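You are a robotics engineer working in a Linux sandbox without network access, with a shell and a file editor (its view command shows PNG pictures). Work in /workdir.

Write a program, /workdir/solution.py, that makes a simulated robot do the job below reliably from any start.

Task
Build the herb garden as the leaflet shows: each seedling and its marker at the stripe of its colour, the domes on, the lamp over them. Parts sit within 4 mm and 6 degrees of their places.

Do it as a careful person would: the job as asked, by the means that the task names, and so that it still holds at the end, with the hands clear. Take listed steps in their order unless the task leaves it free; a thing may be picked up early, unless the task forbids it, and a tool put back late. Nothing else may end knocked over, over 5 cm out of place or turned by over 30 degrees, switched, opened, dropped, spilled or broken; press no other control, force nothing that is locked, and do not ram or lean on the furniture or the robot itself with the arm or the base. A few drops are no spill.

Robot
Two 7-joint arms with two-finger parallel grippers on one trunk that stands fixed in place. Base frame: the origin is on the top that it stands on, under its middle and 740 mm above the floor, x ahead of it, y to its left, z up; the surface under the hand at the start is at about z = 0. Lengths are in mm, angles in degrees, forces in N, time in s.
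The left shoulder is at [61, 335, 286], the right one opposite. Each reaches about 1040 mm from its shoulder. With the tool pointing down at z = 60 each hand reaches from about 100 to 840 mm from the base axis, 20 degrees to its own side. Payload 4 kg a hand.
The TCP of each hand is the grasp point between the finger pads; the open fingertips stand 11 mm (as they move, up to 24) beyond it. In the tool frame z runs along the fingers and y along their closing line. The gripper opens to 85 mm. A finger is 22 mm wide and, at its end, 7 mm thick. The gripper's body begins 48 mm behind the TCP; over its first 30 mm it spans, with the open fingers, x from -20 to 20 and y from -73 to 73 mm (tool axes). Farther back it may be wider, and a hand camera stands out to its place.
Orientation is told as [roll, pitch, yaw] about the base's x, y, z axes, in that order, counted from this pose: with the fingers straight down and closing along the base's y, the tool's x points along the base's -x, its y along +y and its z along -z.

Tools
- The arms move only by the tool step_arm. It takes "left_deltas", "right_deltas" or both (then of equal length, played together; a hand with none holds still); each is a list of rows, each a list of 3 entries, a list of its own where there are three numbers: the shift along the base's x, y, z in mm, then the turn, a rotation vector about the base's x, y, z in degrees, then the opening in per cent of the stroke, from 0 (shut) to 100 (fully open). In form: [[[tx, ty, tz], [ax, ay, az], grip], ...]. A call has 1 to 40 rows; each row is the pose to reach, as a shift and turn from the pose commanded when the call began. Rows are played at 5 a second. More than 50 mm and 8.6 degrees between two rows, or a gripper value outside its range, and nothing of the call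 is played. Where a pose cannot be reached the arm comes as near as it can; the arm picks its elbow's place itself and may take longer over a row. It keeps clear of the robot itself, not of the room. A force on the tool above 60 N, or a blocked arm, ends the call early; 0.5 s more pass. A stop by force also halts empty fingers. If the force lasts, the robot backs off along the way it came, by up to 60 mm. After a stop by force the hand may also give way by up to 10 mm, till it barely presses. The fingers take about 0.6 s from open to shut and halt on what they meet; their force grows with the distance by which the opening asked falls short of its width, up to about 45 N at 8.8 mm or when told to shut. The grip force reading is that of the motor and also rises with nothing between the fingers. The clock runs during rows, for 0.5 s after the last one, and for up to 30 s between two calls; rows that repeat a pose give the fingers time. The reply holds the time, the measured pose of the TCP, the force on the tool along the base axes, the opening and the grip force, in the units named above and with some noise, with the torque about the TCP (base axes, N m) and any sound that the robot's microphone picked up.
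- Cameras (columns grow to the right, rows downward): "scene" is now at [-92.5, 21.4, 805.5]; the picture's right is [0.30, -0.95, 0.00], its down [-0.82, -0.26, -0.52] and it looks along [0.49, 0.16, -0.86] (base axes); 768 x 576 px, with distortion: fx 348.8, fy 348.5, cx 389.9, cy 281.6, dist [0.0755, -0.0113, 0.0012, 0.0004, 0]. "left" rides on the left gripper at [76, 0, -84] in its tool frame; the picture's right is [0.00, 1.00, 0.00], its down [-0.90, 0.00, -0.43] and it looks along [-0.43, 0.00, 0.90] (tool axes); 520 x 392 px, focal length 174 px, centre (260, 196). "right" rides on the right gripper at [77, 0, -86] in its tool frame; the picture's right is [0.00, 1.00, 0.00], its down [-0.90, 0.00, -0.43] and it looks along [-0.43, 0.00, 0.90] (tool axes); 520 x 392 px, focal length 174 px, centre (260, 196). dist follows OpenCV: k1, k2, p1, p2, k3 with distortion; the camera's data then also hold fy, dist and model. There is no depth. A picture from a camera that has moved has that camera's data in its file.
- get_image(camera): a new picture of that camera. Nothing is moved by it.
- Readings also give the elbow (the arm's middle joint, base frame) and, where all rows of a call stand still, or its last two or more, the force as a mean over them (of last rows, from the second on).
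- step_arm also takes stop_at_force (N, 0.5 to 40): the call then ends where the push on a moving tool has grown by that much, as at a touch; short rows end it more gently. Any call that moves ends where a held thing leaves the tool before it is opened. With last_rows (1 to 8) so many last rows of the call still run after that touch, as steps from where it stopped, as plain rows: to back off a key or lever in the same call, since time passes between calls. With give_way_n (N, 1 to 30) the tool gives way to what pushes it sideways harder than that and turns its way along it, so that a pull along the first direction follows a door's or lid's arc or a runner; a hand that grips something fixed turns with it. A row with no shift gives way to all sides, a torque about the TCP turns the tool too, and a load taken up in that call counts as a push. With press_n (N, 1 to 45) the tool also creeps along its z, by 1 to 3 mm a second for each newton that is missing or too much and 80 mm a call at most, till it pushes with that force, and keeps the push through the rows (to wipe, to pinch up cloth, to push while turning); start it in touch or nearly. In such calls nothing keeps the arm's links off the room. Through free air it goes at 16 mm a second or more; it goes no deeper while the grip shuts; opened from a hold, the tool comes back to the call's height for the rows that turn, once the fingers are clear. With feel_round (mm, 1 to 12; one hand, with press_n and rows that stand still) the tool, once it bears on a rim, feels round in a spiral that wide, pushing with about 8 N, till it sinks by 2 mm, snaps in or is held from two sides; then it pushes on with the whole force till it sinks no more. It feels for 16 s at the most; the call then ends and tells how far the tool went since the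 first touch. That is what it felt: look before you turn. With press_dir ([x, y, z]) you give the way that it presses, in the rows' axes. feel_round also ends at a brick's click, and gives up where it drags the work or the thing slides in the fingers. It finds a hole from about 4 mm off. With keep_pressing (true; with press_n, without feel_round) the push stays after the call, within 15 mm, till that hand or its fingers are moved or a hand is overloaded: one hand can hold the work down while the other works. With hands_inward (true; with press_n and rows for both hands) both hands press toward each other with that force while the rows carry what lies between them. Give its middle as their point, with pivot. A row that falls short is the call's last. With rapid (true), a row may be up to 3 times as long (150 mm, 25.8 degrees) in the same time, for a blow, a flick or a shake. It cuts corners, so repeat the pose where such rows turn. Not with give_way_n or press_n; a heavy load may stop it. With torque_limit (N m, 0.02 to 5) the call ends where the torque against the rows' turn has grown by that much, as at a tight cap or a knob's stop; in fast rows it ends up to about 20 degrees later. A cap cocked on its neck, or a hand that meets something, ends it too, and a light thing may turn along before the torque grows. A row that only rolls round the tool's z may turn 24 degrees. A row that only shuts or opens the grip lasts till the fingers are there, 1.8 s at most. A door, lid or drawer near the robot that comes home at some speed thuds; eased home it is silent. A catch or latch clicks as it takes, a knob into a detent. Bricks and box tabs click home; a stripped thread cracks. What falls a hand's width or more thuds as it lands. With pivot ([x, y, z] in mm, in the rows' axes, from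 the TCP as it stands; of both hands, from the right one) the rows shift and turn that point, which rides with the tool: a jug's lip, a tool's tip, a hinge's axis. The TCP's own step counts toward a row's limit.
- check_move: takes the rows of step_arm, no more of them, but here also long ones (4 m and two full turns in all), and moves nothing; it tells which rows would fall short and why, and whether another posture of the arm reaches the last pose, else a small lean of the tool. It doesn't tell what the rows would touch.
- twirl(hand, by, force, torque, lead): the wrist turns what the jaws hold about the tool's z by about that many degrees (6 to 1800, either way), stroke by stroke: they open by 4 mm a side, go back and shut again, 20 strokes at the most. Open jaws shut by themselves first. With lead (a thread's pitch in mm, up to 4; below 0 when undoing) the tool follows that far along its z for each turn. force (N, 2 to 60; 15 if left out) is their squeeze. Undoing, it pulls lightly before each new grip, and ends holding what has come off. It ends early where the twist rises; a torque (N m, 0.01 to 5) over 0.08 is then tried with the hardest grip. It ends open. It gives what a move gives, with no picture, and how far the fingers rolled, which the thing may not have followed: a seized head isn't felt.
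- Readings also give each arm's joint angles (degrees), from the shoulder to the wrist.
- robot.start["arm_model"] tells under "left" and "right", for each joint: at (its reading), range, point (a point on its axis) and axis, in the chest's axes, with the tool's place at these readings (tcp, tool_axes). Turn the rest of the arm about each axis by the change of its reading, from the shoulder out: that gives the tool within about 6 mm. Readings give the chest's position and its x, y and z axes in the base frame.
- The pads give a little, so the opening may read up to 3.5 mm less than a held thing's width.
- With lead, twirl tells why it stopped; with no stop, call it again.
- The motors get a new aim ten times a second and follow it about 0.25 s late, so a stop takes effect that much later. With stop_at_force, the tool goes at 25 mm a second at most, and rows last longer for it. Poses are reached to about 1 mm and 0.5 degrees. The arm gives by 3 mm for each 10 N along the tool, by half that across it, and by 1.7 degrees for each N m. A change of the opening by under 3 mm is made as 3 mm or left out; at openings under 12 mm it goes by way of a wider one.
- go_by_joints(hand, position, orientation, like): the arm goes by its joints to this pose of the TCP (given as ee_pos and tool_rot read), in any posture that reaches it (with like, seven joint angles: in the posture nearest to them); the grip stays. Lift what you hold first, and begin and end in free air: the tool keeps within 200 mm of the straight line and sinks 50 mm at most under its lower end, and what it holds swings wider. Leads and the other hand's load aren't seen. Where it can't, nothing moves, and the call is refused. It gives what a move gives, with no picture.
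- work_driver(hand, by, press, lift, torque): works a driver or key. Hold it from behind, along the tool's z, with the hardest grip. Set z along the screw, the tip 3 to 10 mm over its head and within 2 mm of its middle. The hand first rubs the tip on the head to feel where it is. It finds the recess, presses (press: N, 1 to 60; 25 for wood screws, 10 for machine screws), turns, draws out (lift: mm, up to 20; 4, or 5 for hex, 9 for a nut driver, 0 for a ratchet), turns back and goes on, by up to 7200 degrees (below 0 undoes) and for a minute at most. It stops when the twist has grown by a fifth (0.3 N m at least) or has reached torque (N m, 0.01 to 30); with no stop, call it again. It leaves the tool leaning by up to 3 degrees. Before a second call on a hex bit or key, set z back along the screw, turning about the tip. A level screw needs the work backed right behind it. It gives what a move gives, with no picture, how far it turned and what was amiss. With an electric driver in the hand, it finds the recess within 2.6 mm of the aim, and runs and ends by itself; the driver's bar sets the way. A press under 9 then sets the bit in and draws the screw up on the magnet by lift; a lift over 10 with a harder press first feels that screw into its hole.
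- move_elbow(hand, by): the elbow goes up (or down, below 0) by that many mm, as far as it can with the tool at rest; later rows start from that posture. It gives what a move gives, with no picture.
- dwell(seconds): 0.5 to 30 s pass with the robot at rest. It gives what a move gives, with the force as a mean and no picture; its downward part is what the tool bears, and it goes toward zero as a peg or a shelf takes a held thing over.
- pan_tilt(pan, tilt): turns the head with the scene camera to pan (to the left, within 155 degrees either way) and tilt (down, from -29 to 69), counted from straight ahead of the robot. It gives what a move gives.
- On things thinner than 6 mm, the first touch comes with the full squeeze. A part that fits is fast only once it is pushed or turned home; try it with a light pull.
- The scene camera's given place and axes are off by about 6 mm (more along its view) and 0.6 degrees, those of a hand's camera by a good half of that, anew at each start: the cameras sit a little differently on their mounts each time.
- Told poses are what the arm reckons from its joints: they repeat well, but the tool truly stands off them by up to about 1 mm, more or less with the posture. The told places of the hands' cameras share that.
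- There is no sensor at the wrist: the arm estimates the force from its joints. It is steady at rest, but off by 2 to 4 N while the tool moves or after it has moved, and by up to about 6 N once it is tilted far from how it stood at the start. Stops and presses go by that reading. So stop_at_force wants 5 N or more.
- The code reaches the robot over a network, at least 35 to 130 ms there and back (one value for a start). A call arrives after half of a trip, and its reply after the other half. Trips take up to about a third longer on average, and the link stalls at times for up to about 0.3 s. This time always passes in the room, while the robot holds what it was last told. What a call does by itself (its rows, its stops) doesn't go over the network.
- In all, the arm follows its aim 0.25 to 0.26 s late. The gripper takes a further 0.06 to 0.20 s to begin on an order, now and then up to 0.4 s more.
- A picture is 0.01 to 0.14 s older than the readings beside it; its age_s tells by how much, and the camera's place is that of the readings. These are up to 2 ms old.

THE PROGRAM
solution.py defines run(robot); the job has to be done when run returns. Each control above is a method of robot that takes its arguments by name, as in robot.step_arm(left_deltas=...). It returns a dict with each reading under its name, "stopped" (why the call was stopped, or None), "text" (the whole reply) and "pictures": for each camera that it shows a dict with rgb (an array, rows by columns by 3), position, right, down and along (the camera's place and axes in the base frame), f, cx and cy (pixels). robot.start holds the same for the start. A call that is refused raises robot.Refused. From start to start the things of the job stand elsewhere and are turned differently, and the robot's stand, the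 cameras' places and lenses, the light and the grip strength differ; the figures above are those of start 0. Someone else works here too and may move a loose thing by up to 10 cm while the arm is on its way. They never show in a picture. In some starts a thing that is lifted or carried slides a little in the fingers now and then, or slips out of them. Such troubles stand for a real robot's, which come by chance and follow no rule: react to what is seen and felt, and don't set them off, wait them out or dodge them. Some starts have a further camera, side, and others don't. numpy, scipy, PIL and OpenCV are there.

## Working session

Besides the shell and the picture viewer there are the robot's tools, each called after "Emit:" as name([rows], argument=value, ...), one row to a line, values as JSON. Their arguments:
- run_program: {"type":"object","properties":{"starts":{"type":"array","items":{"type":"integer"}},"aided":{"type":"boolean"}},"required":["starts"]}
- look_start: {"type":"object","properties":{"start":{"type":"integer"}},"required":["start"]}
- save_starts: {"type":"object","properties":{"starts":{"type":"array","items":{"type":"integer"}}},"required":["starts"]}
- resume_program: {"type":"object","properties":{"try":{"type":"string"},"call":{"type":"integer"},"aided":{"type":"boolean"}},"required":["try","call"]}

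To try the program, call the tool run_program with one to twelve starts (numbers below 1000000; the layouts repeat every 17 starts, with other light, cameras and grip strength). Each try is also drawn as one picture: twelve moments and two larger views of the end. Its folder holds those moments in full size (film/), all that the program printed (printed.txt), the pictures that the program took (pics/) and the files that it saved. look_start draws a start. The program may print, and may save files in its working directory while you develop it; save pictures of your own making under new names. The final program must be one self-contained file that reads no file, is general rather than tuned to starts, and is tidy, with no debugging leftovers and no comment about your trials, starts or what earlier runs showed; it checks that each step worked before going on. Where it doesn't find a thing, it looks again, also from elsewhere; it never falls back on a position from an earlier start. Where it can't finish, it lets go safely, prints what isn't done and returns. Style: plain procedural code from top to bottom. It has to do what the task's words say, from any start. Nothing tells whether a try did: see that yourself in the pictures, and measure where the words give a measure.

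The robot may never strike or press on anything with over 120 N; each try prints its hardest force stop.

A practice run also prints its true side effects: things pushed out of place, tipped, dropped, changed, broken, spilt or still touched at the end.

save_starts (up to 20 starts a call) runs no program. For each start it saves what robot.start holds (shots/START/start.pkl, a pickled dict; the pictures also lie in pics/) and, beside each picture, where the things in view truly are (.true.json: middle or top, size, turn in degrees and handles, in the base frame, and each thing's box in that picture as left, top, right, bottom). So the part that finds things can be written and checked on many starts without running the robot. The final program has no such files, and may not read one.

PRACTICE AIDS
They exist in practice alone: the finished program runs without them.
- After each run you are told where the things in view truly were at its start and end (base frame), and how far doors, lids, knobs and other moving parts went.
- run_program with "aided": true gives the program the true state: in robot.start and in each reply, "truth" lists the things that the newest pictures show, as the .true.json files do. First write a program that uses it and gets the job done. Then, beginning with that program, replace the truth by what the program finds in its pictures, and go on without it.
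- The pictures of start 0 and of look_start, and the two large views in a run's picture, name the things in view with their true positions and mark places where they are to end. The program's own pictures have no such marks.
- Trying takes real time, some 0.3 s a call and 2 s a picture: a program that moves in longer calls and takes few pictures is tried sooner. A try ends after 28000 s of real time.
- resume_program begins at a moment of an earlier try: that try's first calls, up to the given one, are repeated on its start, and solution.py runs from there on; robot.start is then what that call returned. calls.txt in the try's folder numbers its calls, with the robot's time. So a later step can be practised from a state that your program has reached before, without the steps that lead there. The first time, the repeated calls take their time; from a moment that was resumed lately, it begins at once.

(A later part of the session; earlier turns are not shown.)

```bash
cd /workdir; cat src/f_job.py
```

```text
# ---------------------------------------------------------------- keeping track of the parts

# How far a pose may be off: on the table, in a stack, in its seat and in the fingers.
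NEARBY, ASTRAY = (3., 3., 0.7, 0.15, 0.15, 1.5), (6., 6., 0.7, 0.15, 0.15, 4.)
SNUG, LEANING = (0.8, 0.8, 0.4, 0.1, 0.1, 0.4), (0.8, 0.8, 0.4, 0.7, 0.7, 1.)
IN_PLACE, ASKEW = (2., 2., 2., 2., 2., 2.), (5., 5., 6., 7., 7., 4.)
FIRM, SHIFTED, TURNED = (1., 0.6, 1., 0.4, 1., 0.4), (5., 0.6, 5., 0.4, 1.5, 0.4), (6., 0.6, 6., 0.4, 10., 0.4)
# The tilts, and the turns about its own axis, at which a part that has fallen can come to rest.
TIPPED = {"float": [(98.8, 0.), (90., 0.)], "pot": [(76.5, 0.), (180., 0.)], "seedling": [(90., 0.), (82.4, 0.)],
          "marker": [(96.5, 0.), (90., 90.)], "dome": [(90., 0.), (180., 0.)], "post": [(90., 0.)],
          "lamp": [(90., 0.), (180., 0.)]}
# In how many directions a part fits its place.
WAYS = {"float": 24, "pot": 24, "seedling": 24, "marker": 2, "dome": 24, "post": 4}
# Where the parts that cannot stand by themselves can wait: in the rack, or a marker across the empty socket.
HOLDERS = {"marker": [("rack", pose(x, 0., 8.)) for x in RACK_SLOTS]
           + [("tank", pose(0., SOCKET_Y, 34.5, yaw)) for yaw in (0., 90.)],
           "post": [("rack", pose(RACK_POST, 0., 6.))]}


def kind_of(name):
    return name.rstrip(" 123").split()[-1]


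def is_round(name):
    return name.rstrip(" 123") in ROUND


def upright(T):
    return tilt(T) < 25


def ways(name):
    return WAYS.get(kind_of(name), 1)


def stances(name):
    """The poses in which a part can rest at the origin, the upright one first."""
    tipped = [pose(roll=angle) @ pose(yaw=spin) for angle, spin in TIPPED.get(kind_of(name), ())]
    return [np.eye(4)] + [raised(T, -apply(T, corners_of(parts[name]["model"]))[:, 2].min()) for T in tipped]


def stance_like(name, T):
    return min(stances(name), key=lambda stance: abs(tilt(stance) - tilt(T)) + 45 * abs(stance[2, 0] - abs(T[2, 0])))


def laid_flat(name, T):
    """The pose on the table that comes nearest to this one."""
    hub, stance = hub_of(parts[name]["model"]), stance_like(name, T)
    flat = pose(yaw=bearing(T[:, 2]) + 90 if abs(stance[2, 2]) < 0.9 else bearing(T[:, 0])) @ stance
    flat[:2, 3] += (apply(T, hub) - apply(flat, hub))[:2]
    return flat


def settle(name):
    """Bring the estimate of a loose part back to the height and the tilt at which it rests."""
    stance = parts[name].get("stance", np.eye(4))
    flat = parts[name]["pose"] @ inverse(stance)
    relocate(name, pose(*flat[:2, 3], 0., bearing(flat[:, 0])) @ stance)


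def recognise(view, name, spread):
    """Fit a part from where it is thought to be; the merit says how well edges and colour agree."""
    model, others = parts[name]["model"], all_but(name)
    found = fit([view], model, parts[name]["pose"], spread, others)
    # Colour says less of a part that sits in another; but by its edges alone, a bare pot could pass for a dome.
    leniency = 0.1 if parts[name]["on"] is None else {"dome": 0.1, "float": 1.}.get(kind_of(name), 0.4)
    found["merit"] = min(found["support"], colour_share(view, model, found["pose"], others) + leniency)
    if parts[name]["on"] is None:       # a good silhouette makes up for faint edges or a side in the shade
        score = match(view, model, found["pose"], pyramids(view, model), 0.)[0]
        found["merit"] = max(found["merit"], (found["support"] + score) / 2 - 0.05)
    found["merit"] *= found["count"] > 15
    return found


def move_stack(name, T):
    """Give a part a new pose, and with it the stack that it belongs to."""
    base = root(name)
    relocate(base, T @ inverse(parts[name]["pose"]) @ parts[base]["pose"])


def anchor(name):
    """The part by which the stack of a part is best recognised."""
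    return "deck" if root(name) == root("deck") else root(name)


def strangers(name):
    return [other for other in parts if root(other) != root(name)]


def leads(view, name, poses, around=None):
    """Scores and poses at which a view may show a part that rests as in one of these poses, best first."""
    ignore, found = explained(view, strangers(name)), []
    for T in poses:
        turns = 1 if is_round(name) and abs(T[2, 2]) > 0.99 else 20
        found += search(view, parts[name]["model"], T, turns, ignore, 3, around)
    hub = hub_of(parts[name]["model"])
    return sorted((lead for lead in found if clutter_distance(apply(lead[1], [hub])) > 0), key=rating, reverse=True)


def seek(view, name):
    """Fits of a part that may have been moved, but has not fallen."""
    before, fits = parts[name]["pose"], []
    for _, T in leads(view, name, [before], None if parts[name].get("lost") else (before[:3, 3], 250.)):
        move_stack(name, T)
        move_stack(name, recognise(view, name, ASTRAY)["pose"])
        fits.append(recognise(view, name, NEARBY))
    move_stack(name, before)
    return fits


def in_plain_view(view, name):
    return share_in_sight(view, parts[name]["model"], parts[name]["pose"], strangers(name)) > 0.42


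def spot(view, name):
    """Update a resting part and its stack from a view, also where it has been moved; whether the view shows it.

    A view of a few edges only may refine the pose, but is not trusted with a leap.
    """
    settle(root(name))
    base = anchor(name)
    best, lost = recognise(view, base, SNUG), parts[base].get("lost")
    if lost or (best["merit"] < 0.9 and in_plain_view(view, base)):
        fits = [recognise(view, base, NEARBY)]
        if lost or max(best["merit"], fits[0]["merit"]) < 0.6:
            fits += seek(view, base)
        better = [found for found in fits if found["merit"] > max(best["merit"] + 0.05, 0.55)]
        best = max(better, key=lambda found: found["merit"], default=best)
    if best["merit"] < 0.5:
        return False
    move_stack(base, best["pose"])
    parts[base]["lost"] = False
    if name != base:
        found = recognise(view, name, SNUG if name == "tank" else LEANING)
        if found["merit"] > 0.5:
            relocate(name, found["pose"])
    return True


def review(view, around):
    """Update the loose parts near a point that the view shows well."""
    for name, part in parts.items():
        near = norm(part["pose"][:2, 3] - around[:2]) < 280
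        if near and name == anchor(name) and name not in ["robot"] + carried():
            if share_in_sight(view, part["model"], part["pose"], strangers(name)) > 0.7:
                spot(view, name)


def free_holders(name):
    """The host and seat of each holder in which a part could stand."""
    taken = np.array([parts[other]["pose"][:2, 3] for other in all_but(name) if kind_of(other) in HOLDERS])
    return [(host, seat) for host, seat in HOLDERS.get(kind_of(name), ())
            if norm(taken - (parts[host]["pose"] @ seat)[:2, 3]).min() > 5]


def in_a_seat(view, name, seats):
    """Whether a view shows that a fallen part has dropped into one of these seats."""
    before = dict(parts[name])
    for host, seat in seats:
        parts[name].update(on=host, pose=parts[host]["pose"] @ seat)
        found = recognise(view, name, IN_PLACE)
        if found["merit"] > 0.65 and found["count"] > 30 and norm(difference(parts[name]["pose"], found["pose"])) < 6:
            return True
    parts[name].update(before)
    return False


def pin_down(views, name):
    """The merit, pose and stance of a fallen part as two views show it, on the table or on other things."""
    model, others, fits = parts[name]["model"], all_but(name), []
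    masks = [pyramids(view, model, explained(view, others)) for view in views]
    for _, lead in leads(views[0], name, stances(name))[:6]:
        free = triangulate(views, model, masks, lead)
        for T, spread in ((lead, ASTRAY), (laid_flat(name, free), ASTRAY), (free, ASKEW)):
            found = fit(views, model, fit(views, model, T, spread, others)["pose"], np.divide(spread, 2), others)
            score = np.mean([match(view, model, found["pose"], mask, 0.)[0] for view, mask in zip(views, masks)])
            off = difference(laid_flat(name, found["pose"]), found["pose"])
            nearly_flat = abs(off[2]) < 6 and abs(tilt(found["pose"]) - tilt(stance_like(name, found["pose"]))) < 10
            merit = (found["support"] + score) / 2 - (T is free) * (0.15 if nearly_flat else 0.04)
            if apply(found["pose"], corners_of(model))[:, 2].min() > -6:
                fits.append((merit, found["pose"], found["pose"] if T is free else T))
    return max(fits, key=rating, default=(0., None, None))


def track_down(view, name):
    """Find a fallen part from this view and from a closer one; whether it is found."""
    part = parts[name]
    for _, T in leads(view, name, stances(name))[:1]:
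        part["pose"], size = T, norm(np.ptp(corners_of(part["model"]), axis=0))
        close = look_at(apply(T, hub_of(part["model"])), 180. + size / 2, earlier=[view])
        merit, found, stance = pin_down([close, view], name) if close else (0., None, None)
        if merit > 0.52:
            spin = pose(yaw=(bearing(stance[2]) - 90) * (is_round(name) and not upright(stance)))
            part.update(pose=found @ spin, stance=stance @ spin)
            return True
    return False


def find(name, seats):
    """Look for a part, first where it was and then all over the table; returns the view that shows it."""
    settle(root(name))
    views, last = [], np.r_[parts[name]["pose"][:2, 3], 30.]
    fallen = name not in ("tank", "rack") and parts[name]["on"] is None
    for point in [last, last] + hiding_places(last):
        view = look_at(point, 300., earlier=views[-1:])
        if view:
            views.append(view)
            if (in_a_seat(view, name, seats) or track_down(view, name)) if fallen else spot(view, name):
                parts[name]["lost"] = False
                return view
    raise RuntimeError(f"the {name} is nowhere to be seen")


def measure_load(view):
    """Update the pose of the part in the fingers, where it may have slid; false if the view speaks against it."""
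    hand, name = view["hand"], load(view["hand"])
    part, grip = parts[name], view["tool"] @ pose(z=fingertip(width_of(hand)) - 8)
    narrowing = (width_of(hand) + 0.7) / part["width"] if kind_of(name) in SQUEEZE else 1.
    squeeze = inverse(part["hold"]) @ np.diag([1., narrowing, 1., 1.]) @ part["hold"]
    start, best = view["tool"] @ part["hold"] @ squeeze, None
    for spread in (FIRM, SHIFTED, TURNED):
        found = fit([view], part["model"], start, spread, all_but(name), grip)
        found["hold"] = inverse(view["tool"]) @ found["pose"] @ inverse(squeeze)
        if best is None or (best["support"] < 0.75 and found["support"] > best["support"] + 0.15):
            part["hold"], best = part["hold"] if best is None else found["hold"], found
    relocate(name, state["tool"][hand] @ best["hold"])
    return best["support"] > 0.35 or best["count"] < 12


# ---------------------------------------------------------------- choosing a grasp

# Where the fingertips meet a standing part, its width there and the sides on which the camera may stand.
ALL_ROUND = range(0, 360, 15)
GRIPS = {
    "float": [((0, 0, 60), 7., ALL_ROUND)],
    "deck": [((x, -34, 8), 6., (90, 270)) for x in (40, -40)],
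    "pot": [((0, 0, 42.5), 47., ALL_ROUND)],
    "seedling": [((0, 0, 49), 38., ALL_ROUND)],
    "marker": [((0, 0, 29), 4., (0, 180))],
    "dome": [((0, 0, 22), 56.6, ALL_ROUND)],
    "post": [((0, 0, 142), 14., (0, 90, 180, 270))],
    "lamp": [((0, LAMP_ARM, 4), 24.8, (90,))] + [((x, 0, 4), 32., (0, 180)) for x in (32, -32)]
    + [((0, LAMP_ARM, 4), 24.8, (270,))],
}
# Where a part that has tipped over can be pinched: the point, the direction of the closing line and the width.
X, Y, Z = np.eye(3)
PINCHES = {
    "float": [((0, 0, 8), X, 25.), ((0, 0, 34), X, 7.)],
    "pot": [((0, 0, 39.5), X, 56.), ((0, 0, 26), Z, 52.)],
    "seedling": [((0, 0, 44), X, 38.)],
    "marker": [((0, 0, 31), X, 34.), ((0, 0, 9), X, 14.), ((0, 0, 5), Y, 3.), ((0, 0, 42), Y, 4.)]
    + [((0, 0, 36), unit(side * X + slope * Z), width) for slope, width in ((0.4, 42.), (0.9, 44.)) for side in (-1, 1)]
    + [((0, 0, 25), Z, 50.)],
    "dome": [((0, 0, 22), X, 56.6)],
    "post": [((0, 0, z), axis, 14.) for z in (85, 40, 150) for axis in (X, Y)],
    "lamp": [((x, 0, 12.5), axis, width) for axis, width in ((Y, 32.), (Z, 25.)) for x in (45, -45)]
    + [((0, LAMP_ARM, 12.5), X, 24.8)],
}
# How far a part goes into its place.
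DEPTH = {"float": 17., "deck": 30., "pot": 38., "seedling": 48., "marker": 22., "dome": 44., "post": 37., "lamp": 20.}
# How far the fingers shut beyond the width of a thin cup, which would turn oval in the full grip.
SQUEEZE = {"dome": (3.6, 4.6, 5.6), "pot": (7.,)}
LEANS = (0., 15., -15., 30., -30., 37., -37., 45., -45., 52., -52., 60.)
BEST_LEAN = {"marker": 20., "deck": -8.}    # let the camera see under the flange and past the deck
SAFE_GRIP = 3.5                             # the least force that carries a thin cup
PICK_GAPS, RELEASE_GAP = (16., 8.), 10.     # the narrow gap serves between close neighbours
DIP = (-1.9, 4.5)                           # the deck's pitch and roll as its first corner enters the tank
STANDOFF = 90.                              # from how far a hand comes in when a part changes hands
DETOUR = 12.                                # the cost of setting a part down on its way
PATIENCE = 60.                              # seconds of thought about the stopovers toward one place


def grips(name, T):
    """The grips for a part at this pose: a cost, a frame in the part with z up, the width and the camera's sides."""
    if upright(T):
        return [(rank, pose(*point), *more) for rank, (point, *more) in enumerate(GRIPS[kind_of(name)])]
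    up, found = T[2, :3], []
    spin = pose(yaw=(bearing(up) + 90) * is_round(name))
    for point, axis, width in PINCHES.get(kind_of(name), ()):
        closing, frame = spin[:3, :3] @ axis, pose(*point)
        if abs(closing @ up) < 0.5:
            ahead = unit(np.cross(closing, up))
            frame[:3, :3] = np.c_[ahead, closing, np.cross(ahead, closing)]
            headings = ALL_ROUND if is_round(name) and tilt(T) > 170 else (0, 180)
            cost = 3 + 12 * np.sqrt(len(found) / 3)
            found += [(cost - 0.3 * depth, frame @ pose(z=-depth), width, headings) for depth in (10., 5., 2.5)]
    return found


@functools.cache
def grasp_pose(width, heading, lean):
    """The tool's pose in the frame of a grip; a leaning pad meets the part near its lower corner."""
    shift = 6 * np.clip(lean / 25, -1, 1)
    rise = (11 - abs(shift)) * abs(np.sin(np.radians(lean)))
    return pose(0., 0., rise, heading, lean) @ CAMERA_AHEAD @ pose(-shift, 0., -fingertip(width))


def grasps(name, T):
    """The costs, tool poses in the part's frame, widths and gaps of all grasps for a part at this pose."""
    rows = []
    for (cost, grip, width, headings), lean in itertools.product(grips(name, T), LEANS):
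< truncated lines 304-617 >
...None:
        raise RuntimeError("the other hand cannot take it over from this hold")
    _, offer, grasp, width, gap = meeting
    travel(giver, offer)
    measure_load(snapshot(giver))
    state["grip"][taker] = min(100., 100 * (width + gap) / STROKE)
    ready, loose = parts[name]["pose"] @ grasp @ pose(z=-STANDOFF), width_of(giver) + RELEASE_GAP
    go(taker, ready)
    for short in (45., 8.):
        stopped = creep(taker, parts[name]["pose"] @ grasp @ pose(z=-short))
        found = recognise(snapshot(taker), name, IN_PLACE)
        if stopped:
            break
        if found["merit"] > 0.45:
            relocate(name, found["pose"])
    if stopped or not take_hold(name, taker, grasp, width, gap):
        slide(taker, ready, 15.)
        raise RuntimeError("the other hand did not get hold of it")
    parts[name]["stance"] = np.eye(4)
    set_grip(giver, loose)
    slide(giver, state["aim"][giver] @ pose(z=-STANDOFF), 12.)
    retire(giver)
    return taker


def take_aim(view, host):
    """Measure in one picture the load and the part that is to take it; whether that part is seen."""
    if not measure_load(view) and host != "robot":
        raise RuntimeError("it does not sit in the fingers as it should")
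    return host == "robot" or spot(view, host)


def look_past(view, host):
    """Take aim from a little aside, where the load hides least of its host; whether the host is seen."""
    hand, here, wanted = view["hand"], state["aim"][view["hand"]], [parts[host], parts[anchor(host)]]
    shifts = 110 * spokes(8) + [0., 0., 15.]
    shown = [sum(share_in_sight(view, part["model"], displaced(part["pose"], -shift), carried()) for part in wanted)
             for shift in shifts]
    first = dict(view, clear=view["clear"] & ~silhouettes(view, carried()))
    for aside in (displaced(here, shift) for shift in shifts[np.argsort(shown)[::-1]]):
        spare = margins(hand, [aside], width_of(hand), cargo_of(hand)).min()
        if strain(hand, aside) < strain(hand, here) + 20 and spare > 15 and way_to(hand, aside):
            go(hand, aside)
            second = snapshot(hand)
            seen = take_aim(second, host)
            if host == "post":      # it has play in its socket, and only both views together tell how it leans
                found = fit([first, second], parts[host]["model"], parts[host]["pose"], LEANING, all_but(host))
                relocate(host, found["pose"] if found["support"] > 0.5 else parts[host]["pose"])
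            go(hand, here)
            return seen
    return False


def over_seat(hand, host, seat, height):
    """The tool's pose at which its load is this high above a seat."""
    return raised(parts[host]["pose"] @ seat, height) @ inverse(held(hand))


def handiest(hand, host, seat):
    """The seat turned in the way that suits the hand and its present hold best; None if no way will do."""
    name = load(hand)
    cost, turn = best_turn(hand, name, parts[host]["pose"] @ seat, inverse(held(hand)), parts[name]["width"])
    return seat @ turn if cost < 100 else None


def carry_over(hand, host, seat, depth):
    """Bring the load over a seat until a picture agrees; returns the seat as it is to be taken."""
    for trip in range(6):
        turned, place = handiest(hand, host, seat), (parts[host]["pose"] @ seat)[:3, 3]
        if turned is None:
            raise RuntimeError("its place cannot be reached with this hold")
        goal = over_seat(hand, host, turned, max(depth + 25, skyline(place) + 18 - place[2]))
        if trip and norm(difference(state["tool"][hand], goal)) < 12:
            slide(hand, raised(goal, -10.))
            return turned
        travel(hand, goal)
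        view = snapshot(hand)
        seen = take_aim(view, host)
        if host != "robot" and not (seen and in_plain_view(view, anchor(host))):
            if not look_past(view, host) and not seen:
                break
    parts[anchor(host)]["lost"] = True
    raise RuntimeError(f"the {host} is not where it was")


def corner_first(hand, host, seat):
    """Dip one corner of the deck into the tank, draw it against the walls and level the deck.

    Returns the seat as it then lies, or None if the deck met something.
    """
    corner = pose(-135., -57.5)
    for shift, z, pitch, roll in ((0., 18., 0., 0.), (2.5, 14., 0., 0.), (2.5, 4., *DIP), (-1.3, 4., *DIP),
                                  (-1.3, 4., DIP[0], 0.), (-1.1, 4., 0., 0.)):
        tipped = seat @ corner @ pose(shift, shift, z, 0., pitch, roll) @ inverse(corner)
        here, goal = state["aim"][hand], over_seat(hand, host, tipped, 0.)
        if follow(hand, spaced(lambda u: displaced(here, u * difference(here, goal)), 2.5, 1.), stop_at_force=8.):
            return None
    return seat @ pose(-0.8, -0.8)


def press_down(hand, host, seat):
    """Lower the load to a touch; whether there was one.

    A dome slides in the fingers before its touch is felt, and the deck may pivot in them unfelt.
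    """
    if kind_of(load(hand)) == "dome":
        creep(hand, over_seat(hand, host, seat, -3.), 2.5, 7.)
        return True
    touched = creep(hand, over_seat(hand, host, seat, -8.), 2.5, 7.)
    if load(hand) == "deck":
        measure_load(snapshot(hand))
    return bool(touched)


def beside(hand, host, seat):
    """Whether the load is too far from being over a seat to be slid there."""
    off = difference(parts[host]["pose"] @ seat, parts[load(hand)]["pose"])
    return norm(off[:2]) > 20 or abs(off[5]) > 15


def lower_home(hand, host, seat, depth, attempt):
    """Lower the load into its seat, farther aside with each attempt; if it does not go home, lift it again."""
    name, view = load(hand), snapshot(hand)
    take_aim(view, host)
    if host == "post" and share_in_sight(view, parts[host]["model"], parts[host]["pose"], carried()) < 0.95:
        look_past(view, host)
    if beside(hand, host, seat):
        return False
    reach, angle = 0.6 * np.sqrt(max(attempt - 1, 0)), 2.4 * attempt
    tried = seat @ pose(reach * np.cos(angle), reach * np.sin(angle))
    slide(hand, over_seat(hand, host, tried, depth + 3), 3.)
    if name == "deck" and host == "tank":
        tried = corner_first(hand, host, tried)
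    touched = tried is not None and press_down(hand, host, tried)
    off = difference(parts[host]["pose"] @ seat, parts[name]["pose"])
    height = off[2]
    if touched and (host == "robot" or (height < 4 and norm(off[3:5]) < 2.2)):
        return True
    if 1.5 < abs(height - depth) < 8 and kind_of(name) in HOLDERS and host != "rack":
        # The touch tells how far along the camera's line of sight the tip really is.
        sight = parts[name]["pose"][:3, 3] - (state["tool"][hand] @ inverse(state["tool_in_camera"][hand]))[:3, 3]
        relocate(name, displaced(parts[name]["pose"], sight * (depth - height) / sight[2]))
        parts[name]["hold"], height = held(hand), depth
    slide(hand, raised(state["aim"][hand], max(depth - height, 0.) + 7), 4.)
    return False


def set_in(hand, host, seat):
    """Carry the load over its seat, lower it home, let go and rise."""
    name, turned = load(hand), seat
    depth = DEPTH[kind_of(name)] if host != "robot" else 0.
    for attempt in range(12):
        if attempt % 4 == 0 or beside(hand, host, turned):
            turned = carry_over(hand, host, seat, depth)
            if creep(hand, over_seat(hand, host, turned, depth + 7)):
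                raise RuntimeError("it met something above its place")
        if lower_home(hand, host, turned, depth, attempt):
            parts[name].update(on=host if host != "robot" else None, pose=parts[host]["pose"] @ seat, stance=seat)
            set_grip(hand, parts[name]["width"] + RELEASE_GAP)
            withdraw(hand, 55.)
            return
    raise RuntimeError("it does not go into its place")


def sits(view, name, host, seat):
    """Whether a part is in its seat, by this view or by further ones; if not, it is noted as askew or lost."""
    # The deck on the tank's rim leans but little; the lamp hangs on a post that has play in its socket.
    aside, above, turn = {"deck": (3.5, 3., 2.), "lamp": (9., 8., 7.)}.get(name, (3.5, 4., 5.))
    views, askew = [view], None
    while view:
        spot(view, host)
        expected = parts[host]["pose"] @ seat
        relocate(name, expected)
        for spread in (IN_PLACE, ASKEW):
            found = recognise(view, name, spread)
            off = difference(expected, found["pose"])
            if found["merit"] > 0.55 and norm(off[:2]) < aside and abs(off[2]) < above and norm(off[3:]) < turn:
                return True
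            if found["merit"] > (askew["merit"] if askew else 0.55):
                askew = found
        view = len(views) < 3 and look_at(apply(expected, parts[name]["model"][0]["middle"]), 240., earlier=views)
        views.append(view)
    if askew:
        relocate(name, askew["pose"])
    else:
        mark_lost(name)
    return False


def put_down(hand):
    """Set the load down at a stopover; failing that, lower it where it is until it rests, and let go."""
    name = load(hand)
    stance = stance_like(name, parts[name].get("stance", np.eye(4)))
    for host, seat in stopovers(name, state["tool"][hand][:3, 3], stance):
        if handiest(hand, host, seat) is not None:
            if succeeds(name, set_in, hand, host, seat):
                return
            break
    if load(hand):
        lowest = apply(parts[name]["pose"], cargo_points(name))[:, 2].min()
        creep(hand, raised(state["aim"][hand], -lowest - 3), force=6.)
        mark_lost(name)
        set_grip(hand, width_of(hand) + RELEASE_GAP)
        withdraw(hand, 70.)


def free_hand(hand):
    """After a trouble: rise clear and get rid of the load."""
    if not rests(hand) and state["tool"][hand][2, 3] < 260:
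        withdraw(hand, 60.)
    if load(hand):
        put_down(hand)


def succeeds(name, action, *arguments):
    """Carry out an action on a part, and say so if it fails."""
    try:
        action(*arguments)
        return True
    except (RuntimeError, state["robot"].Refused) as trouble:
        print(f"{name}: {trouble}")
        return False


# ---------------------------------------------------------------- the job

FLOAT_Z, DECK_Z, POT_Z, SEEDLING_Z, MARKER_Z, DOME_Z, POST_Z, LAMP_Z = 8., 52., -32., -28., -16., 9., 20., 170.


def leaflet(herbs):
    """The leaflet's steps: each part, the part that takes it and its pose there."""
    stations = list(enumerate(zip(STATIONS, herbs), 1))
    return ([("float", "tank", pose(*RING, FLOAT_Z)), ("deck", "tank", pose(z=DECK_Z))]
            + [(f"pot {i}", "deck", pose(x, HOLE_Y, POT_Z)) for i, (x, _) in stations]
            + [(herb + " seedling", "deck", pose(x, HOLE_Y, SEEDLING_Z)) for _, (x, herb) in stations]
            + [(herb + " marker", "deck", pose(x, SLOT_Y, MARKER_Z)) for _, (x, herb) in stations]
            + [(f"dome {i}", "deck", pose(x, HOLE_Y, DOME_Z)) for i, (x, _) in stations]
            + [("post", "tank", pose(0., SOCKET_Y, POST_Z)), ("lamp", "post", pose(0., -LAMP_ARM, LAMP_Z))])


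def take_up(name, goal):
    """Get a lying part into a hand, held as if it had stood; returns that hand, or None if it was only drawn clear."""
    pinch = plan_pinch(name, goal)
    on_table = abs(difference(laid_flat(name, parts[name]["pose"]), parts[name]["pose"])[2]) < 5
    awkward = not pinch or (pinch[0] > 80 and len(state["tried"]) < 3)
    drag = on_table and awkward and plan_drag(name)
    if drag:
        state["tried"].append(drag[1])
        return drag_clear(name, *drag)
    if not pinch:
        out_of_reach(name)
    pick_up(name, *pinch[1:])
    return hand_over(pinch[1], goal)


def confirm(view, name, host, seat):
    if not sits(view, name, host, seat):
        raise RuntimeError("it does not sit right")


def fetch(name, host, seat):
    """Take a part to its seat, by way of stopovers if need be, and make sure that it sits."""
    for _ in range(4):
        for lost in [other for other in parts if parts[other].get("lost")]:
            over = lost == name and norm((parts[host]["pose"] @ seat - parts[name]["pose"])[:2, 3]) < 60
            view = find(lost, free_holders(lost) + [(host, seat)] * int(over))
            if over and parts[name]["on"] == host:
                return confirm(view, name, host, seat)
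        if upright(parts[name]["pose"]):
            hand, *pick, stop, place = plan_move(name, host, seat)
            pick_up(name, hand, *pick)
        else:
            hand, stop, place = take_up(name, parts[host]["pose"] @ seat), host, seat
        if hand:
            set_in(hand, stop, place)
        if hand and place is seat:
            return confirm(snapshot(hand), name, host, seat)
    raise RuntimeError("it gets no nearer to its place")


def install(name, host, seat):
    """Do one step of the leaflet, starting it anew after a trouble; whether it is done."""
    state["tried"] = []
    for _ in range(10):
        if succeeds(name, fetch, name, host, seat):
            return True
        for hand in HANDS:
            succeeds(name, free_hand, hand)
    return False


def inspect(steps):
    """Look at the garden; those of these steps whose part is in sight but no longer in its seat."""
    view, amiss = look_at(apply(parts["deck"]["pose"], [0., 0., 40.]), 330.), []
    for name, host, seat in steps if view else []:
        outermost, part = kind_of(name) in ("marker", "dome", "lamp"), parts[name]
        if outermost and share_in_sight(view, part["model"], part["pose"], all_but(name)) > 0.5:
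            amiss += [] if sits(view, name, host, seat) else [(name, host, seat)]
    return amiss


def carry_out(steps, later=()):
    for number, step in enumerate(steps):
        if not install(*step):
            raise RuntimeError("not done: " + ", ".join(name for name, _, _ in [*steps[number:], *later]))


def build():
    """Follow the leaflet. What has been disturbed is put right before the lamp bars the way to it."""
    *steps, lamp = leaflet(survey())
    carry_out(steps, [lamp])
    carry_out(inspect(steps) + [lamp])
    amiss = inspect(steps + [lamp])
    if amiss:
        raise RuntimeError("not in place: " + ", ".join(name for name, _, _ in amiss))


def begin(robot):
    state.update(robot=robot, tool={}, aim={}, rest={}, grip={hand: 100. for hand in HANDS}, calibrated=False,
                 mount={hand: np.eye(4) for hand in HANDS}, offsets={hand: [] for hand in HANDS}, tool_in_camera={},
                 free=np.zeros(len(GRID), bool), bare=np.zeros(len(GRID), bool))
    parts.clear()
    parts["robot"] = dict(model=MODELS["robot"], pose=np.eye(4), on=None)
    take_readings(robot.start)


def run(robot):
    begin(robot)
    if succeeds("The herb garden is not finished", build):
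        print("The herb garden is built.")
    if "table" in state:
        for hand in HANDS:
            succeeds(f"The {hand} hand is not at rest", retire, hand)
```

```bash
cd /workdir; sed -n 300,620p src/f_job.py
```

```text
def grasps(name, T):
    """The costs, tool poses in the part's frame, widths and gaps of all grasps for a part at this pose."""
    rows = []
    for (cost, grip, width, headings), lean in itertools.product(grips(name, T), LEANS):
        off = abs(lean - BEST_LEAN.get(kind_of(name), 0.) * upright(T))
        cost += 0.15 * off + 0.004 * off ** 2
        rows += [(cost + PICK_GAPS[0] - gap, grip @ grasp_pose(width, heading, lean), width, gap)
                 for heading in headings for gap in PICK_GAPS]
    return [np.array(column) for column in zip(*rows)]


def effort(hand, T):
    """A cost, from the arm's posture, for coming straight down to these poses; over 100 is out of reach."""
    azimuth, radius = to_polar(hand, T)[:2]
    cost = np.maximum(strain(hand, T), strain(hand, raised(T, 90.)))
    return cost + 0.02 * np.maximum(radius - 480, 0) + 0.1 * np.maximum(abs(azimuth) - 55, 0)


def crowding(hand, T, opening, obstacles, least=0.3):
    """A cost for what stands near the way straight down to a pose; 100 where it leaves less than the least room."""
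    if margins(hand, [T], opening, (), obstacles).min() < least:
        return 100.
    spare = margins(hand, [raised(T, height) for height in (7., 35., 90., 150.)], opening, (), obstacles).min()
    return 100. if spare < least else 5 * max(0., 7. - spare)


def skyline(point):
    """The height that clears the garden near a point, and all loose parts anywhere."""
    near = norm(point[:2] - parts["tank"]["pose"][:2, 3]) < 300
    return max([85.] + [top(name) for name in parts if near and root(name) == "tank" and name != "post"])


def hover(T):
    """The pose above a grasp from which the part is looked at."""
    return raised(T, max(45., skyline(T[:3, 3]) + 40 - T[2, 3]))


def turns_of(name):
    return np.array([pose(yaw=turn) for turn in np.linspace(0., 360., ways(name), endpoint=False)])


def seatings(hand, name, seat, tools, headings):
    """The costs and the tool's poses for setting a part down, by grasp and by the part's turn in its seat."""
    ends = seat @ turns_of(name) @ tools[:, None]
    lean = 180 - tilt(ends)
    costs = effort(hand, ends) + 0.02 * lean + 0.5 * np.maximum(lean - 45, 0) + 100 * (lean > 68)
    if name == "deck":
        costs += strain(hand, seat @ pose(0., 0., 0., 0., *DIP) @ tools[:, None])
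    return costs + 0.015 * abs(to_polar(hand, ends)[3] - headings[:, None]), ends


def best_turn(hand, name, seat, grasp, width):
    """The least cost of setting a part down from one grasp, and the part's turn in its seat."""
    costs, ends = seatings(hand, name, seat, grasp[None], to_polar(hand, state["tool"][hand][None])[3])
    costs = [cost + (cost < 100 and crowding(hand, end, width + RELEASE_GAP, all_but(name), -2.))
             for cost, end in zip(costs[0], ends[0])]
    return min(costs), turns_of(name)[np.argmin(costs)]


def repeats(poses, others):
    """For each tool pose, how many of the others are nearly the same."""
    return (norm((np.reshape(others, (-1, 1, 4, 4)) - poses) @ [30., 0., 50., 1.]) < 25).sum(0)


def picks(hand, name, start):
    """The grasps of a part at this pose, with the costs of bringing a hand there."""
    costs, tools, widths, gaps = grasps(name, start)
    turn = to_polar(hand, start @ tools)[3] - to_polar(hand, state["tool"][hand])[3]
    costs += effort(hand, start @ tools) + rests(hand) + 0.01 * abs(turn) + 5 * repeats(start @ tools, state["tried"])
    return costs, tools, widths, gaps


def pairings(name, start, seat, least):
    """Ways to take a part and set it down, cheapest first by the arms' postures."""
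    found = []
    for hand in HANDS:
        costs, tools, widths, gaps = picks(hand, name, start)
        near = np.flatnonzero(costs < least)
        totals, ends = seatings(hand, name, seat, tools[near], to_polar(hand, start @ tools[near])[3])
        totals += costs[near, None]
        found += [(totals[k, turn], hand, tools[near[k]], widths[near[k]], gaps[near[k]], ends[k, turn])
                  for k, turn in np.argwhere(totals < least)]
    return sorted(found, key=rating)


def choose_grasp(name, start, seat, known, least=100.):
    """The cost, hand, grasp, width and gap that serve best at a part's start, on its way and at its seat, or None.

    known: the crowding at the poses that have been examined before.
    """
    best, dead_ends, others = None, 0, all_but(name)
    for cost, hand, grasp, width, gap, end in pairings(name, start, seat, least):
        if cost >= least or dead_ends > 5:
            break
        stops = ((start @ grasp, width + gap, parts), (end, width + RELEASE_GAP, others))
        checks = {(hand, opening, np.rint(20 * T).astype(int).tobytes()): (T, opening, obstacles)
                  for T, opening, obstacles in stops}
        for key in sorted(checks, key=lambda key: key not in known):
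            if cost < least and key not in known:
                known[key] = crowding(hand, *checks[key])
            cost += known.get(key, 0.)
        if cost < least:
            lifted, cargo = raised(start @ grasp, 70.), apply(inverse(grasp), cargo_points(name))
            if (any(routes(hand, state["rest"][hand], hover(start @ grasp), width + gap))
                    and any(routes(hand, lifted, raised(end, 70.), width, cargo, others))):
                least, best = cost, (cost, hand, grasp, width, gap)
            else:
                dead_ends += 1
    return best


def stopovers(name, near, stance):
    """Hosts and seats at which a part can be set down for a while; places on the table belong to the robot."""
    if upright(stance) and kind_of(name) in HOLDERS:
        return free_holders(name)
    footprint = apply(stance, cargo_points(name)) * [1, 1, 0] + [0., 0., 25.]
    yaws = [0.] if is_round(name) and upright(stance) else np.arange(0., 360., 45.)
    spots = sorted(itertools.product(np.arange(140., 560., 60.), np.arange(-660., 700., 60.)),
                   key=lambda spot: norm(spot - near[:2]))
    places = (pose(x, y, 0., yaw) for x, y in spots for yaw in yaws)
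    free = (("robot", place @ stance) for place in places if room(apply(place, footprint), all_but(name)).min() > 24)
    return list(itertools.islice(free, 160))


def out_of_reach(name):
    """Give up a plan; a loose part is then looked at anew."""
    if parts[name]["on"] is None:
        mark_lost(name)
    raise RuntimeError("no hand can take it to its place")


def plan_move(name, host, seat):
    """The hand, grasp, width, gap, host and seat of a standing part's next move: to its place, or to a stopover."""
    start, goal, known, begun = parts[name]["pose"], parts[host]["pose"] @ seat, {}, time.process_time()
    best, target = choose_grasp(name, start, goal, known), (host, seat)
    least = best[0] - DETOUR if best else 200.
    for number, (stop, place) in enumerate(stopovers(name, (2 * start[:3, 3] + goal[:3, 3]) / 3, np.eye(4))):
        if least < 12 + number / 3 or time.process_time() > begun + PATIENCE:
            break
        there = parts[stop]["pose"] @ place
        second = choose_grasp(name, there, goal, known, min(least - 3, 100.))
        first = second and choose_grasp(name, start, there, known, min(least - second[0], 100.))
        if first:
            least, best, target = first[0] + second[0], first, (stop, place)
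    return best[1:] + target if best else out_of_reach(name)


def fingers_apart(grasp, width, other_grasp, opening):
    """The least room between a hand that holds a part and an open one that comes or goes, by their grasps."""
    boxes = np.sort(sum(finger_spans(width), HAND_BODY))
    points = np.vstack([apply(inverse(grasp) @ other_grasp @ pose(z=-back), hand_points(opening)[:, :3])
                        for back in (0., 25., 50.)])[:, None]
    return np.maximum(boxes[..., 0] - points, points - boxes[..., 1]).max(2).min()


def takeovers(name, taker, pinch, span, goal):
    """The costs, grasps, widths and gaps with which a hand can take a part out of a pinch and set it down."""
    costs, tools, widths, gaps = grasps(name, np.eye(4))
    costs += np.minimum(seatings(taker, name, goal, tools, 0 * costs)[0].min(1), 60.)
    for k in np.argsort(costs):
        apart = fingers_apart(pinch, span, tools[k], widths[k] + gaps[k])
        if apart > 2.5 and fingers_apart(tools[k], widths[k], pinch, span + RELEASE_GAP) > 2.5:
            onward = min(best_turn(taker, name, goal, tools[k], widths[k])[0], 100.)
            yield costs[k] + 0.5 * onward + 3 * max(0., 7. - apart), tools[k], widths[k], gaps[k]


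def plan_meeting(name, giver, pinch, span, goal):
    """The cost, the pose in which the giver holds a part out, and the other hand's grasp, width and gap; or None."""
    taker, back, plans = partner(giver), pose(z=-STANDOFF), []
    turns = np.array([pose(yaw=SIDE[taker] * yaw, pitch=lean) @ pose(yaw=spin) for yaw in range(40, 150, 25)
                      for lean in range(15, 130, 15) for spin in range(0, 360, 20)]) @ pose(*-pinch[:3, 3])
    spots = np.array([pose(*spot) for spot in itertools.product((340, 420, 500), (-90, 0, 90), (250, 320))])
    places, cargo = (spots[:, None] @ turns).reshape(-1, 4, 4), apply(inverse(pinch), cargo_points(name))
    for cost, grasp, width, gap in itertools.islice(takeovers(name, taker, pinch, span, goal), 16):
        for hand, tools in ((giver, places @ pinch), (taker, places @ grasp)):
            inward = -SIDE[hand] * tools[:, 1, 2]
            cost += np.maximum(strain(hand, tools), strain(hand, tools @ back)) + 200 * (inward < 0.2)
            cost += 0.003 * (180 - tilt(tools)) ** 2 + 0.02 * abs(posture(hand, tools)[0][:, [4, 6]]).sum(1)
        plans += [(cost[k], places[k], grasp, width, gap) for k in np.argsort(cost)[:8] if cost[k] < 250]
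    for cost, place, grasp, width, gap in sorted(plans, key=rating):
        offer, ready = place @ pinch, place @ grasp @ back
        spare = min(margins(giver, [offer, offer @ back], span, cargo, all_but(name)).min(),
                    margins(taker, [place @ grasp, ready], width + gap).min())
        if (spare > 15 and max(strain(giver, offer), strain(taker, ready)) < 60
                and any(routes(giver, offer @ back, state["rest"][giver], other=place @ grasp))
                and any(routes(taker, state["rest"][taker], ready, other=offer))):
            return cost, offer, grasp, width, gap
    return None


def plan_pinch(name, goal):
    """The cost, hand, grasp, width and gap for a lying part, which the other hand is to take to its goal; or None."""
    start, plans = parts[name]["pose"], []
    for hand in HANDS if grips(name, start) else ():
        free = [(cost + crowding(hand, start @ grasp, width + gap, parts), grasp, width, gap)
                for cost, grasp, width, gap in zip(*picks(hand, name, start)) if cost < 100]
        examined = []
        for cost, grasp, width, gap in sorted(free, key=rating):
            if cost < 100 and len(examined) < 4 and not repeats(grasp, examined):
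                examined.append(grasp)
                if any(routes(hand, state["rest"][hand], hover(start @ grasp), width + gap)):
                    meeting = plan_meeting(name, hand, grasp, width, goal)
                    plans.append((2 * cost + (meeting[0] if meeting else 300.), hand, grasp, width, gap))
    return min(plans, key=rating, default=None)


def plan_drag(name):
    """The hand, its pose and the shift with which shut fingertips draw a lying part into the open; or None."""
    model, start = parts[name]["model"], parts[name]["pose"]
    over = apply(start, model[0]["middle"]) + [0., 0., 100.]
    crest = over - Z * depths((over - Z)[None], over, model, start)
    footprint = apply(start, cargo_points(name)) * [1, 1, 0] + 25 * Z
    tools = np.array([pose(*crest) @ grasp_pose(0., heading, lean) for heading in ALL_ROUND for lean in LEANS])
    plans = []
    for hand, shift in itertools.product(HANDS, 55 * spokes(16)):
        rooms = [room(footprint + share * shift, all_but(name)).min() for share in np.linspace(0., 1., 6)]
        if min(rooms) > min(rooms[0], 5.) - 1 and off_table(footprint + shift).max() < -20:
            costs = effort(hand, tools) + effort(hand, pose(*shift) @ tools) + 0.3 * abs(tilt(tools) - 155)
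            costs += 2 * (25 - rooms[-1]) + 0.1 * abs(crest[0] + shift[0] - 380)
            plans += [(cost, hand, T, shift) for cost, T in zip(costs, tools) if cost < 100]
    for _, hand, T, shift in sorted(plans, key=rating)[:1500]:
        if (all(crowding(hand, displaced(T, share * shift), 0., all_but(name), 3.) < 100 for share in (0., 0.5, 1.))
                and any(routes(hand, state["rest"][hand], hover(T), 0.))):
            return hand, T, shift
    return None


# ---------------------------------------------------------------- picking up and setting in

def withdraw(hand, height):
    """Go straight up, gently at first."""
    here = state["aim"][hand]
    follow(hand, line(here, raised(here, 12.), 5.) + line(raised(here, 12.), raised(here, height), 18.))


def give_up(name, reason):
    """Break off; the part and its stack are then looked for anew."""
    parts[anchor(name)]["lost"] = True
    if name != anchor(name):
        mark_lost(name)
    raise RuntimeError(reason)


def look_again(hand, name):
    """Update a part from the camera of the hand that is about to take it."""
    view = snapshot(hand)
    if not spot(view, name) and in_plain_view(view, anchor(name)):
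        give_up(name, "it is no longer where it was")
    return view


def shut_on(hand, name, width):
    """Shut the fingers on a part; on a thin cup, harder each time until the grip is just safe."""
    for number, squeeze in enumerate(SQUEEZE.get(kind_of(name), [STROKE])):
        if number:
            set_grip(hand, width + 3)
        set_grip(hand, width - squeeze)
        if not holds(hand, SAFE_GRIP):
            follow(hand, [state["aim"][hand]] * 2)
        if holds(hand, SAFE_GRIP):
            return


def take_hold(name, hand, grasp, width, gap):
    """Close the fingers on a part; whether they hold it. One that has tipped over may be held anyhow."""
    slide(hand, parts[name]["pose"] @ grasp, 3.)
    shut_on(hand, name, width)
    anyhow = parts[name]["on"] is None and not upright(parts[name]["pose"])
    if not holds(hand) or not (anyhow or -7 < width_of(hand) - width < 2.5):
        set_grip(hand, width + gap)
        return False
    off = difference(np.eye(4), inverse(state["tool"][hand]) @ parts[name]["pose"] @ grasp)
    hold = twist(off * [1, 0, 1, 0, 1, 0]) @ inverse(grasp)
    parts[name].update(on=hand, pose=state["tool"][hand] @ hold, hold=hold, width=max(width, width_of(hand)))
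    return True


def pick_up(name, hand, grasp, width, gap):
    """Look at a part from above, take it with this grasp and lift it."""
    planned = parts[name]["pose"] @ grasp
    state["tried"].append(planned)
    state["grip"][hand] = min(100., 100 * (width + gap) / STROKE)
    travel(hand, hover(planned))
    review(look_again(hand, name), planned[:3, 3])
    goal = parts[name]["pose"] @ grasp
    if norm(difference(planned, goal)) > 12 or margins(hand, [goal], width + gap).min() < -1:
        raise RuntimeError("it, or something beside it, is not where it was first seen")
    slide(hand, raised(goal, state["tool"][hand][2, 3] - goal[2, 3]))
    if creep(hand, raised(goal, 4.)):
        withdraw(hand, 60.)
        give_up(name, "the fingers met something on the way down")
    look_again(hand, name)
    if norm(difference(goal, parts[name]["pose"] @ grasp)[:3]) > 6:
        raise RuntimeError("it is not between the fingers")
    if not take_hold(name, hand, grasp, width, gap):
        give_up(name, "the fingers did not get hold of it")
    withdraw(hand, 60.)


def drag_clear(name, hand, start, shift):
    """Press on a lying part with shut fingertips and draw it along the table."""
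    state["grip"][hand] = 0.
    travel(hand, hover(start))
    slide(hand, raised(start, 25.), 15.)
    creep(hand, raised(start, -6.), 2.5, 6.)
    mark_lost(name)
    creep(hand, raised(state["aim"][hand], -2.5), 1.25, 12.)
    creep(hand, displaced(state["aim"][hand], shift), 5., 15.)
    withdraw(hand, 70.)


def hand_over(giver, goal):
    """Pass a part that was taken up lying to the other hand, which grasps it as if it stood; returns that hand."""
    name, taker = load(giver), partner(giver)
    if not measure_load(snapshot(giver)):
        raise RuntimeError("it does not sit in the fingers as it should")
    meeting = plan_meeting(name, giver, inverse(held(giver)), width_of(giver), goal)
    if meeting is None:
        raise RuntimeError("the other hand cannot take it over from this hold")
    _, offer, grasp, width, gap = meeting
    travel(giver, offer)
```

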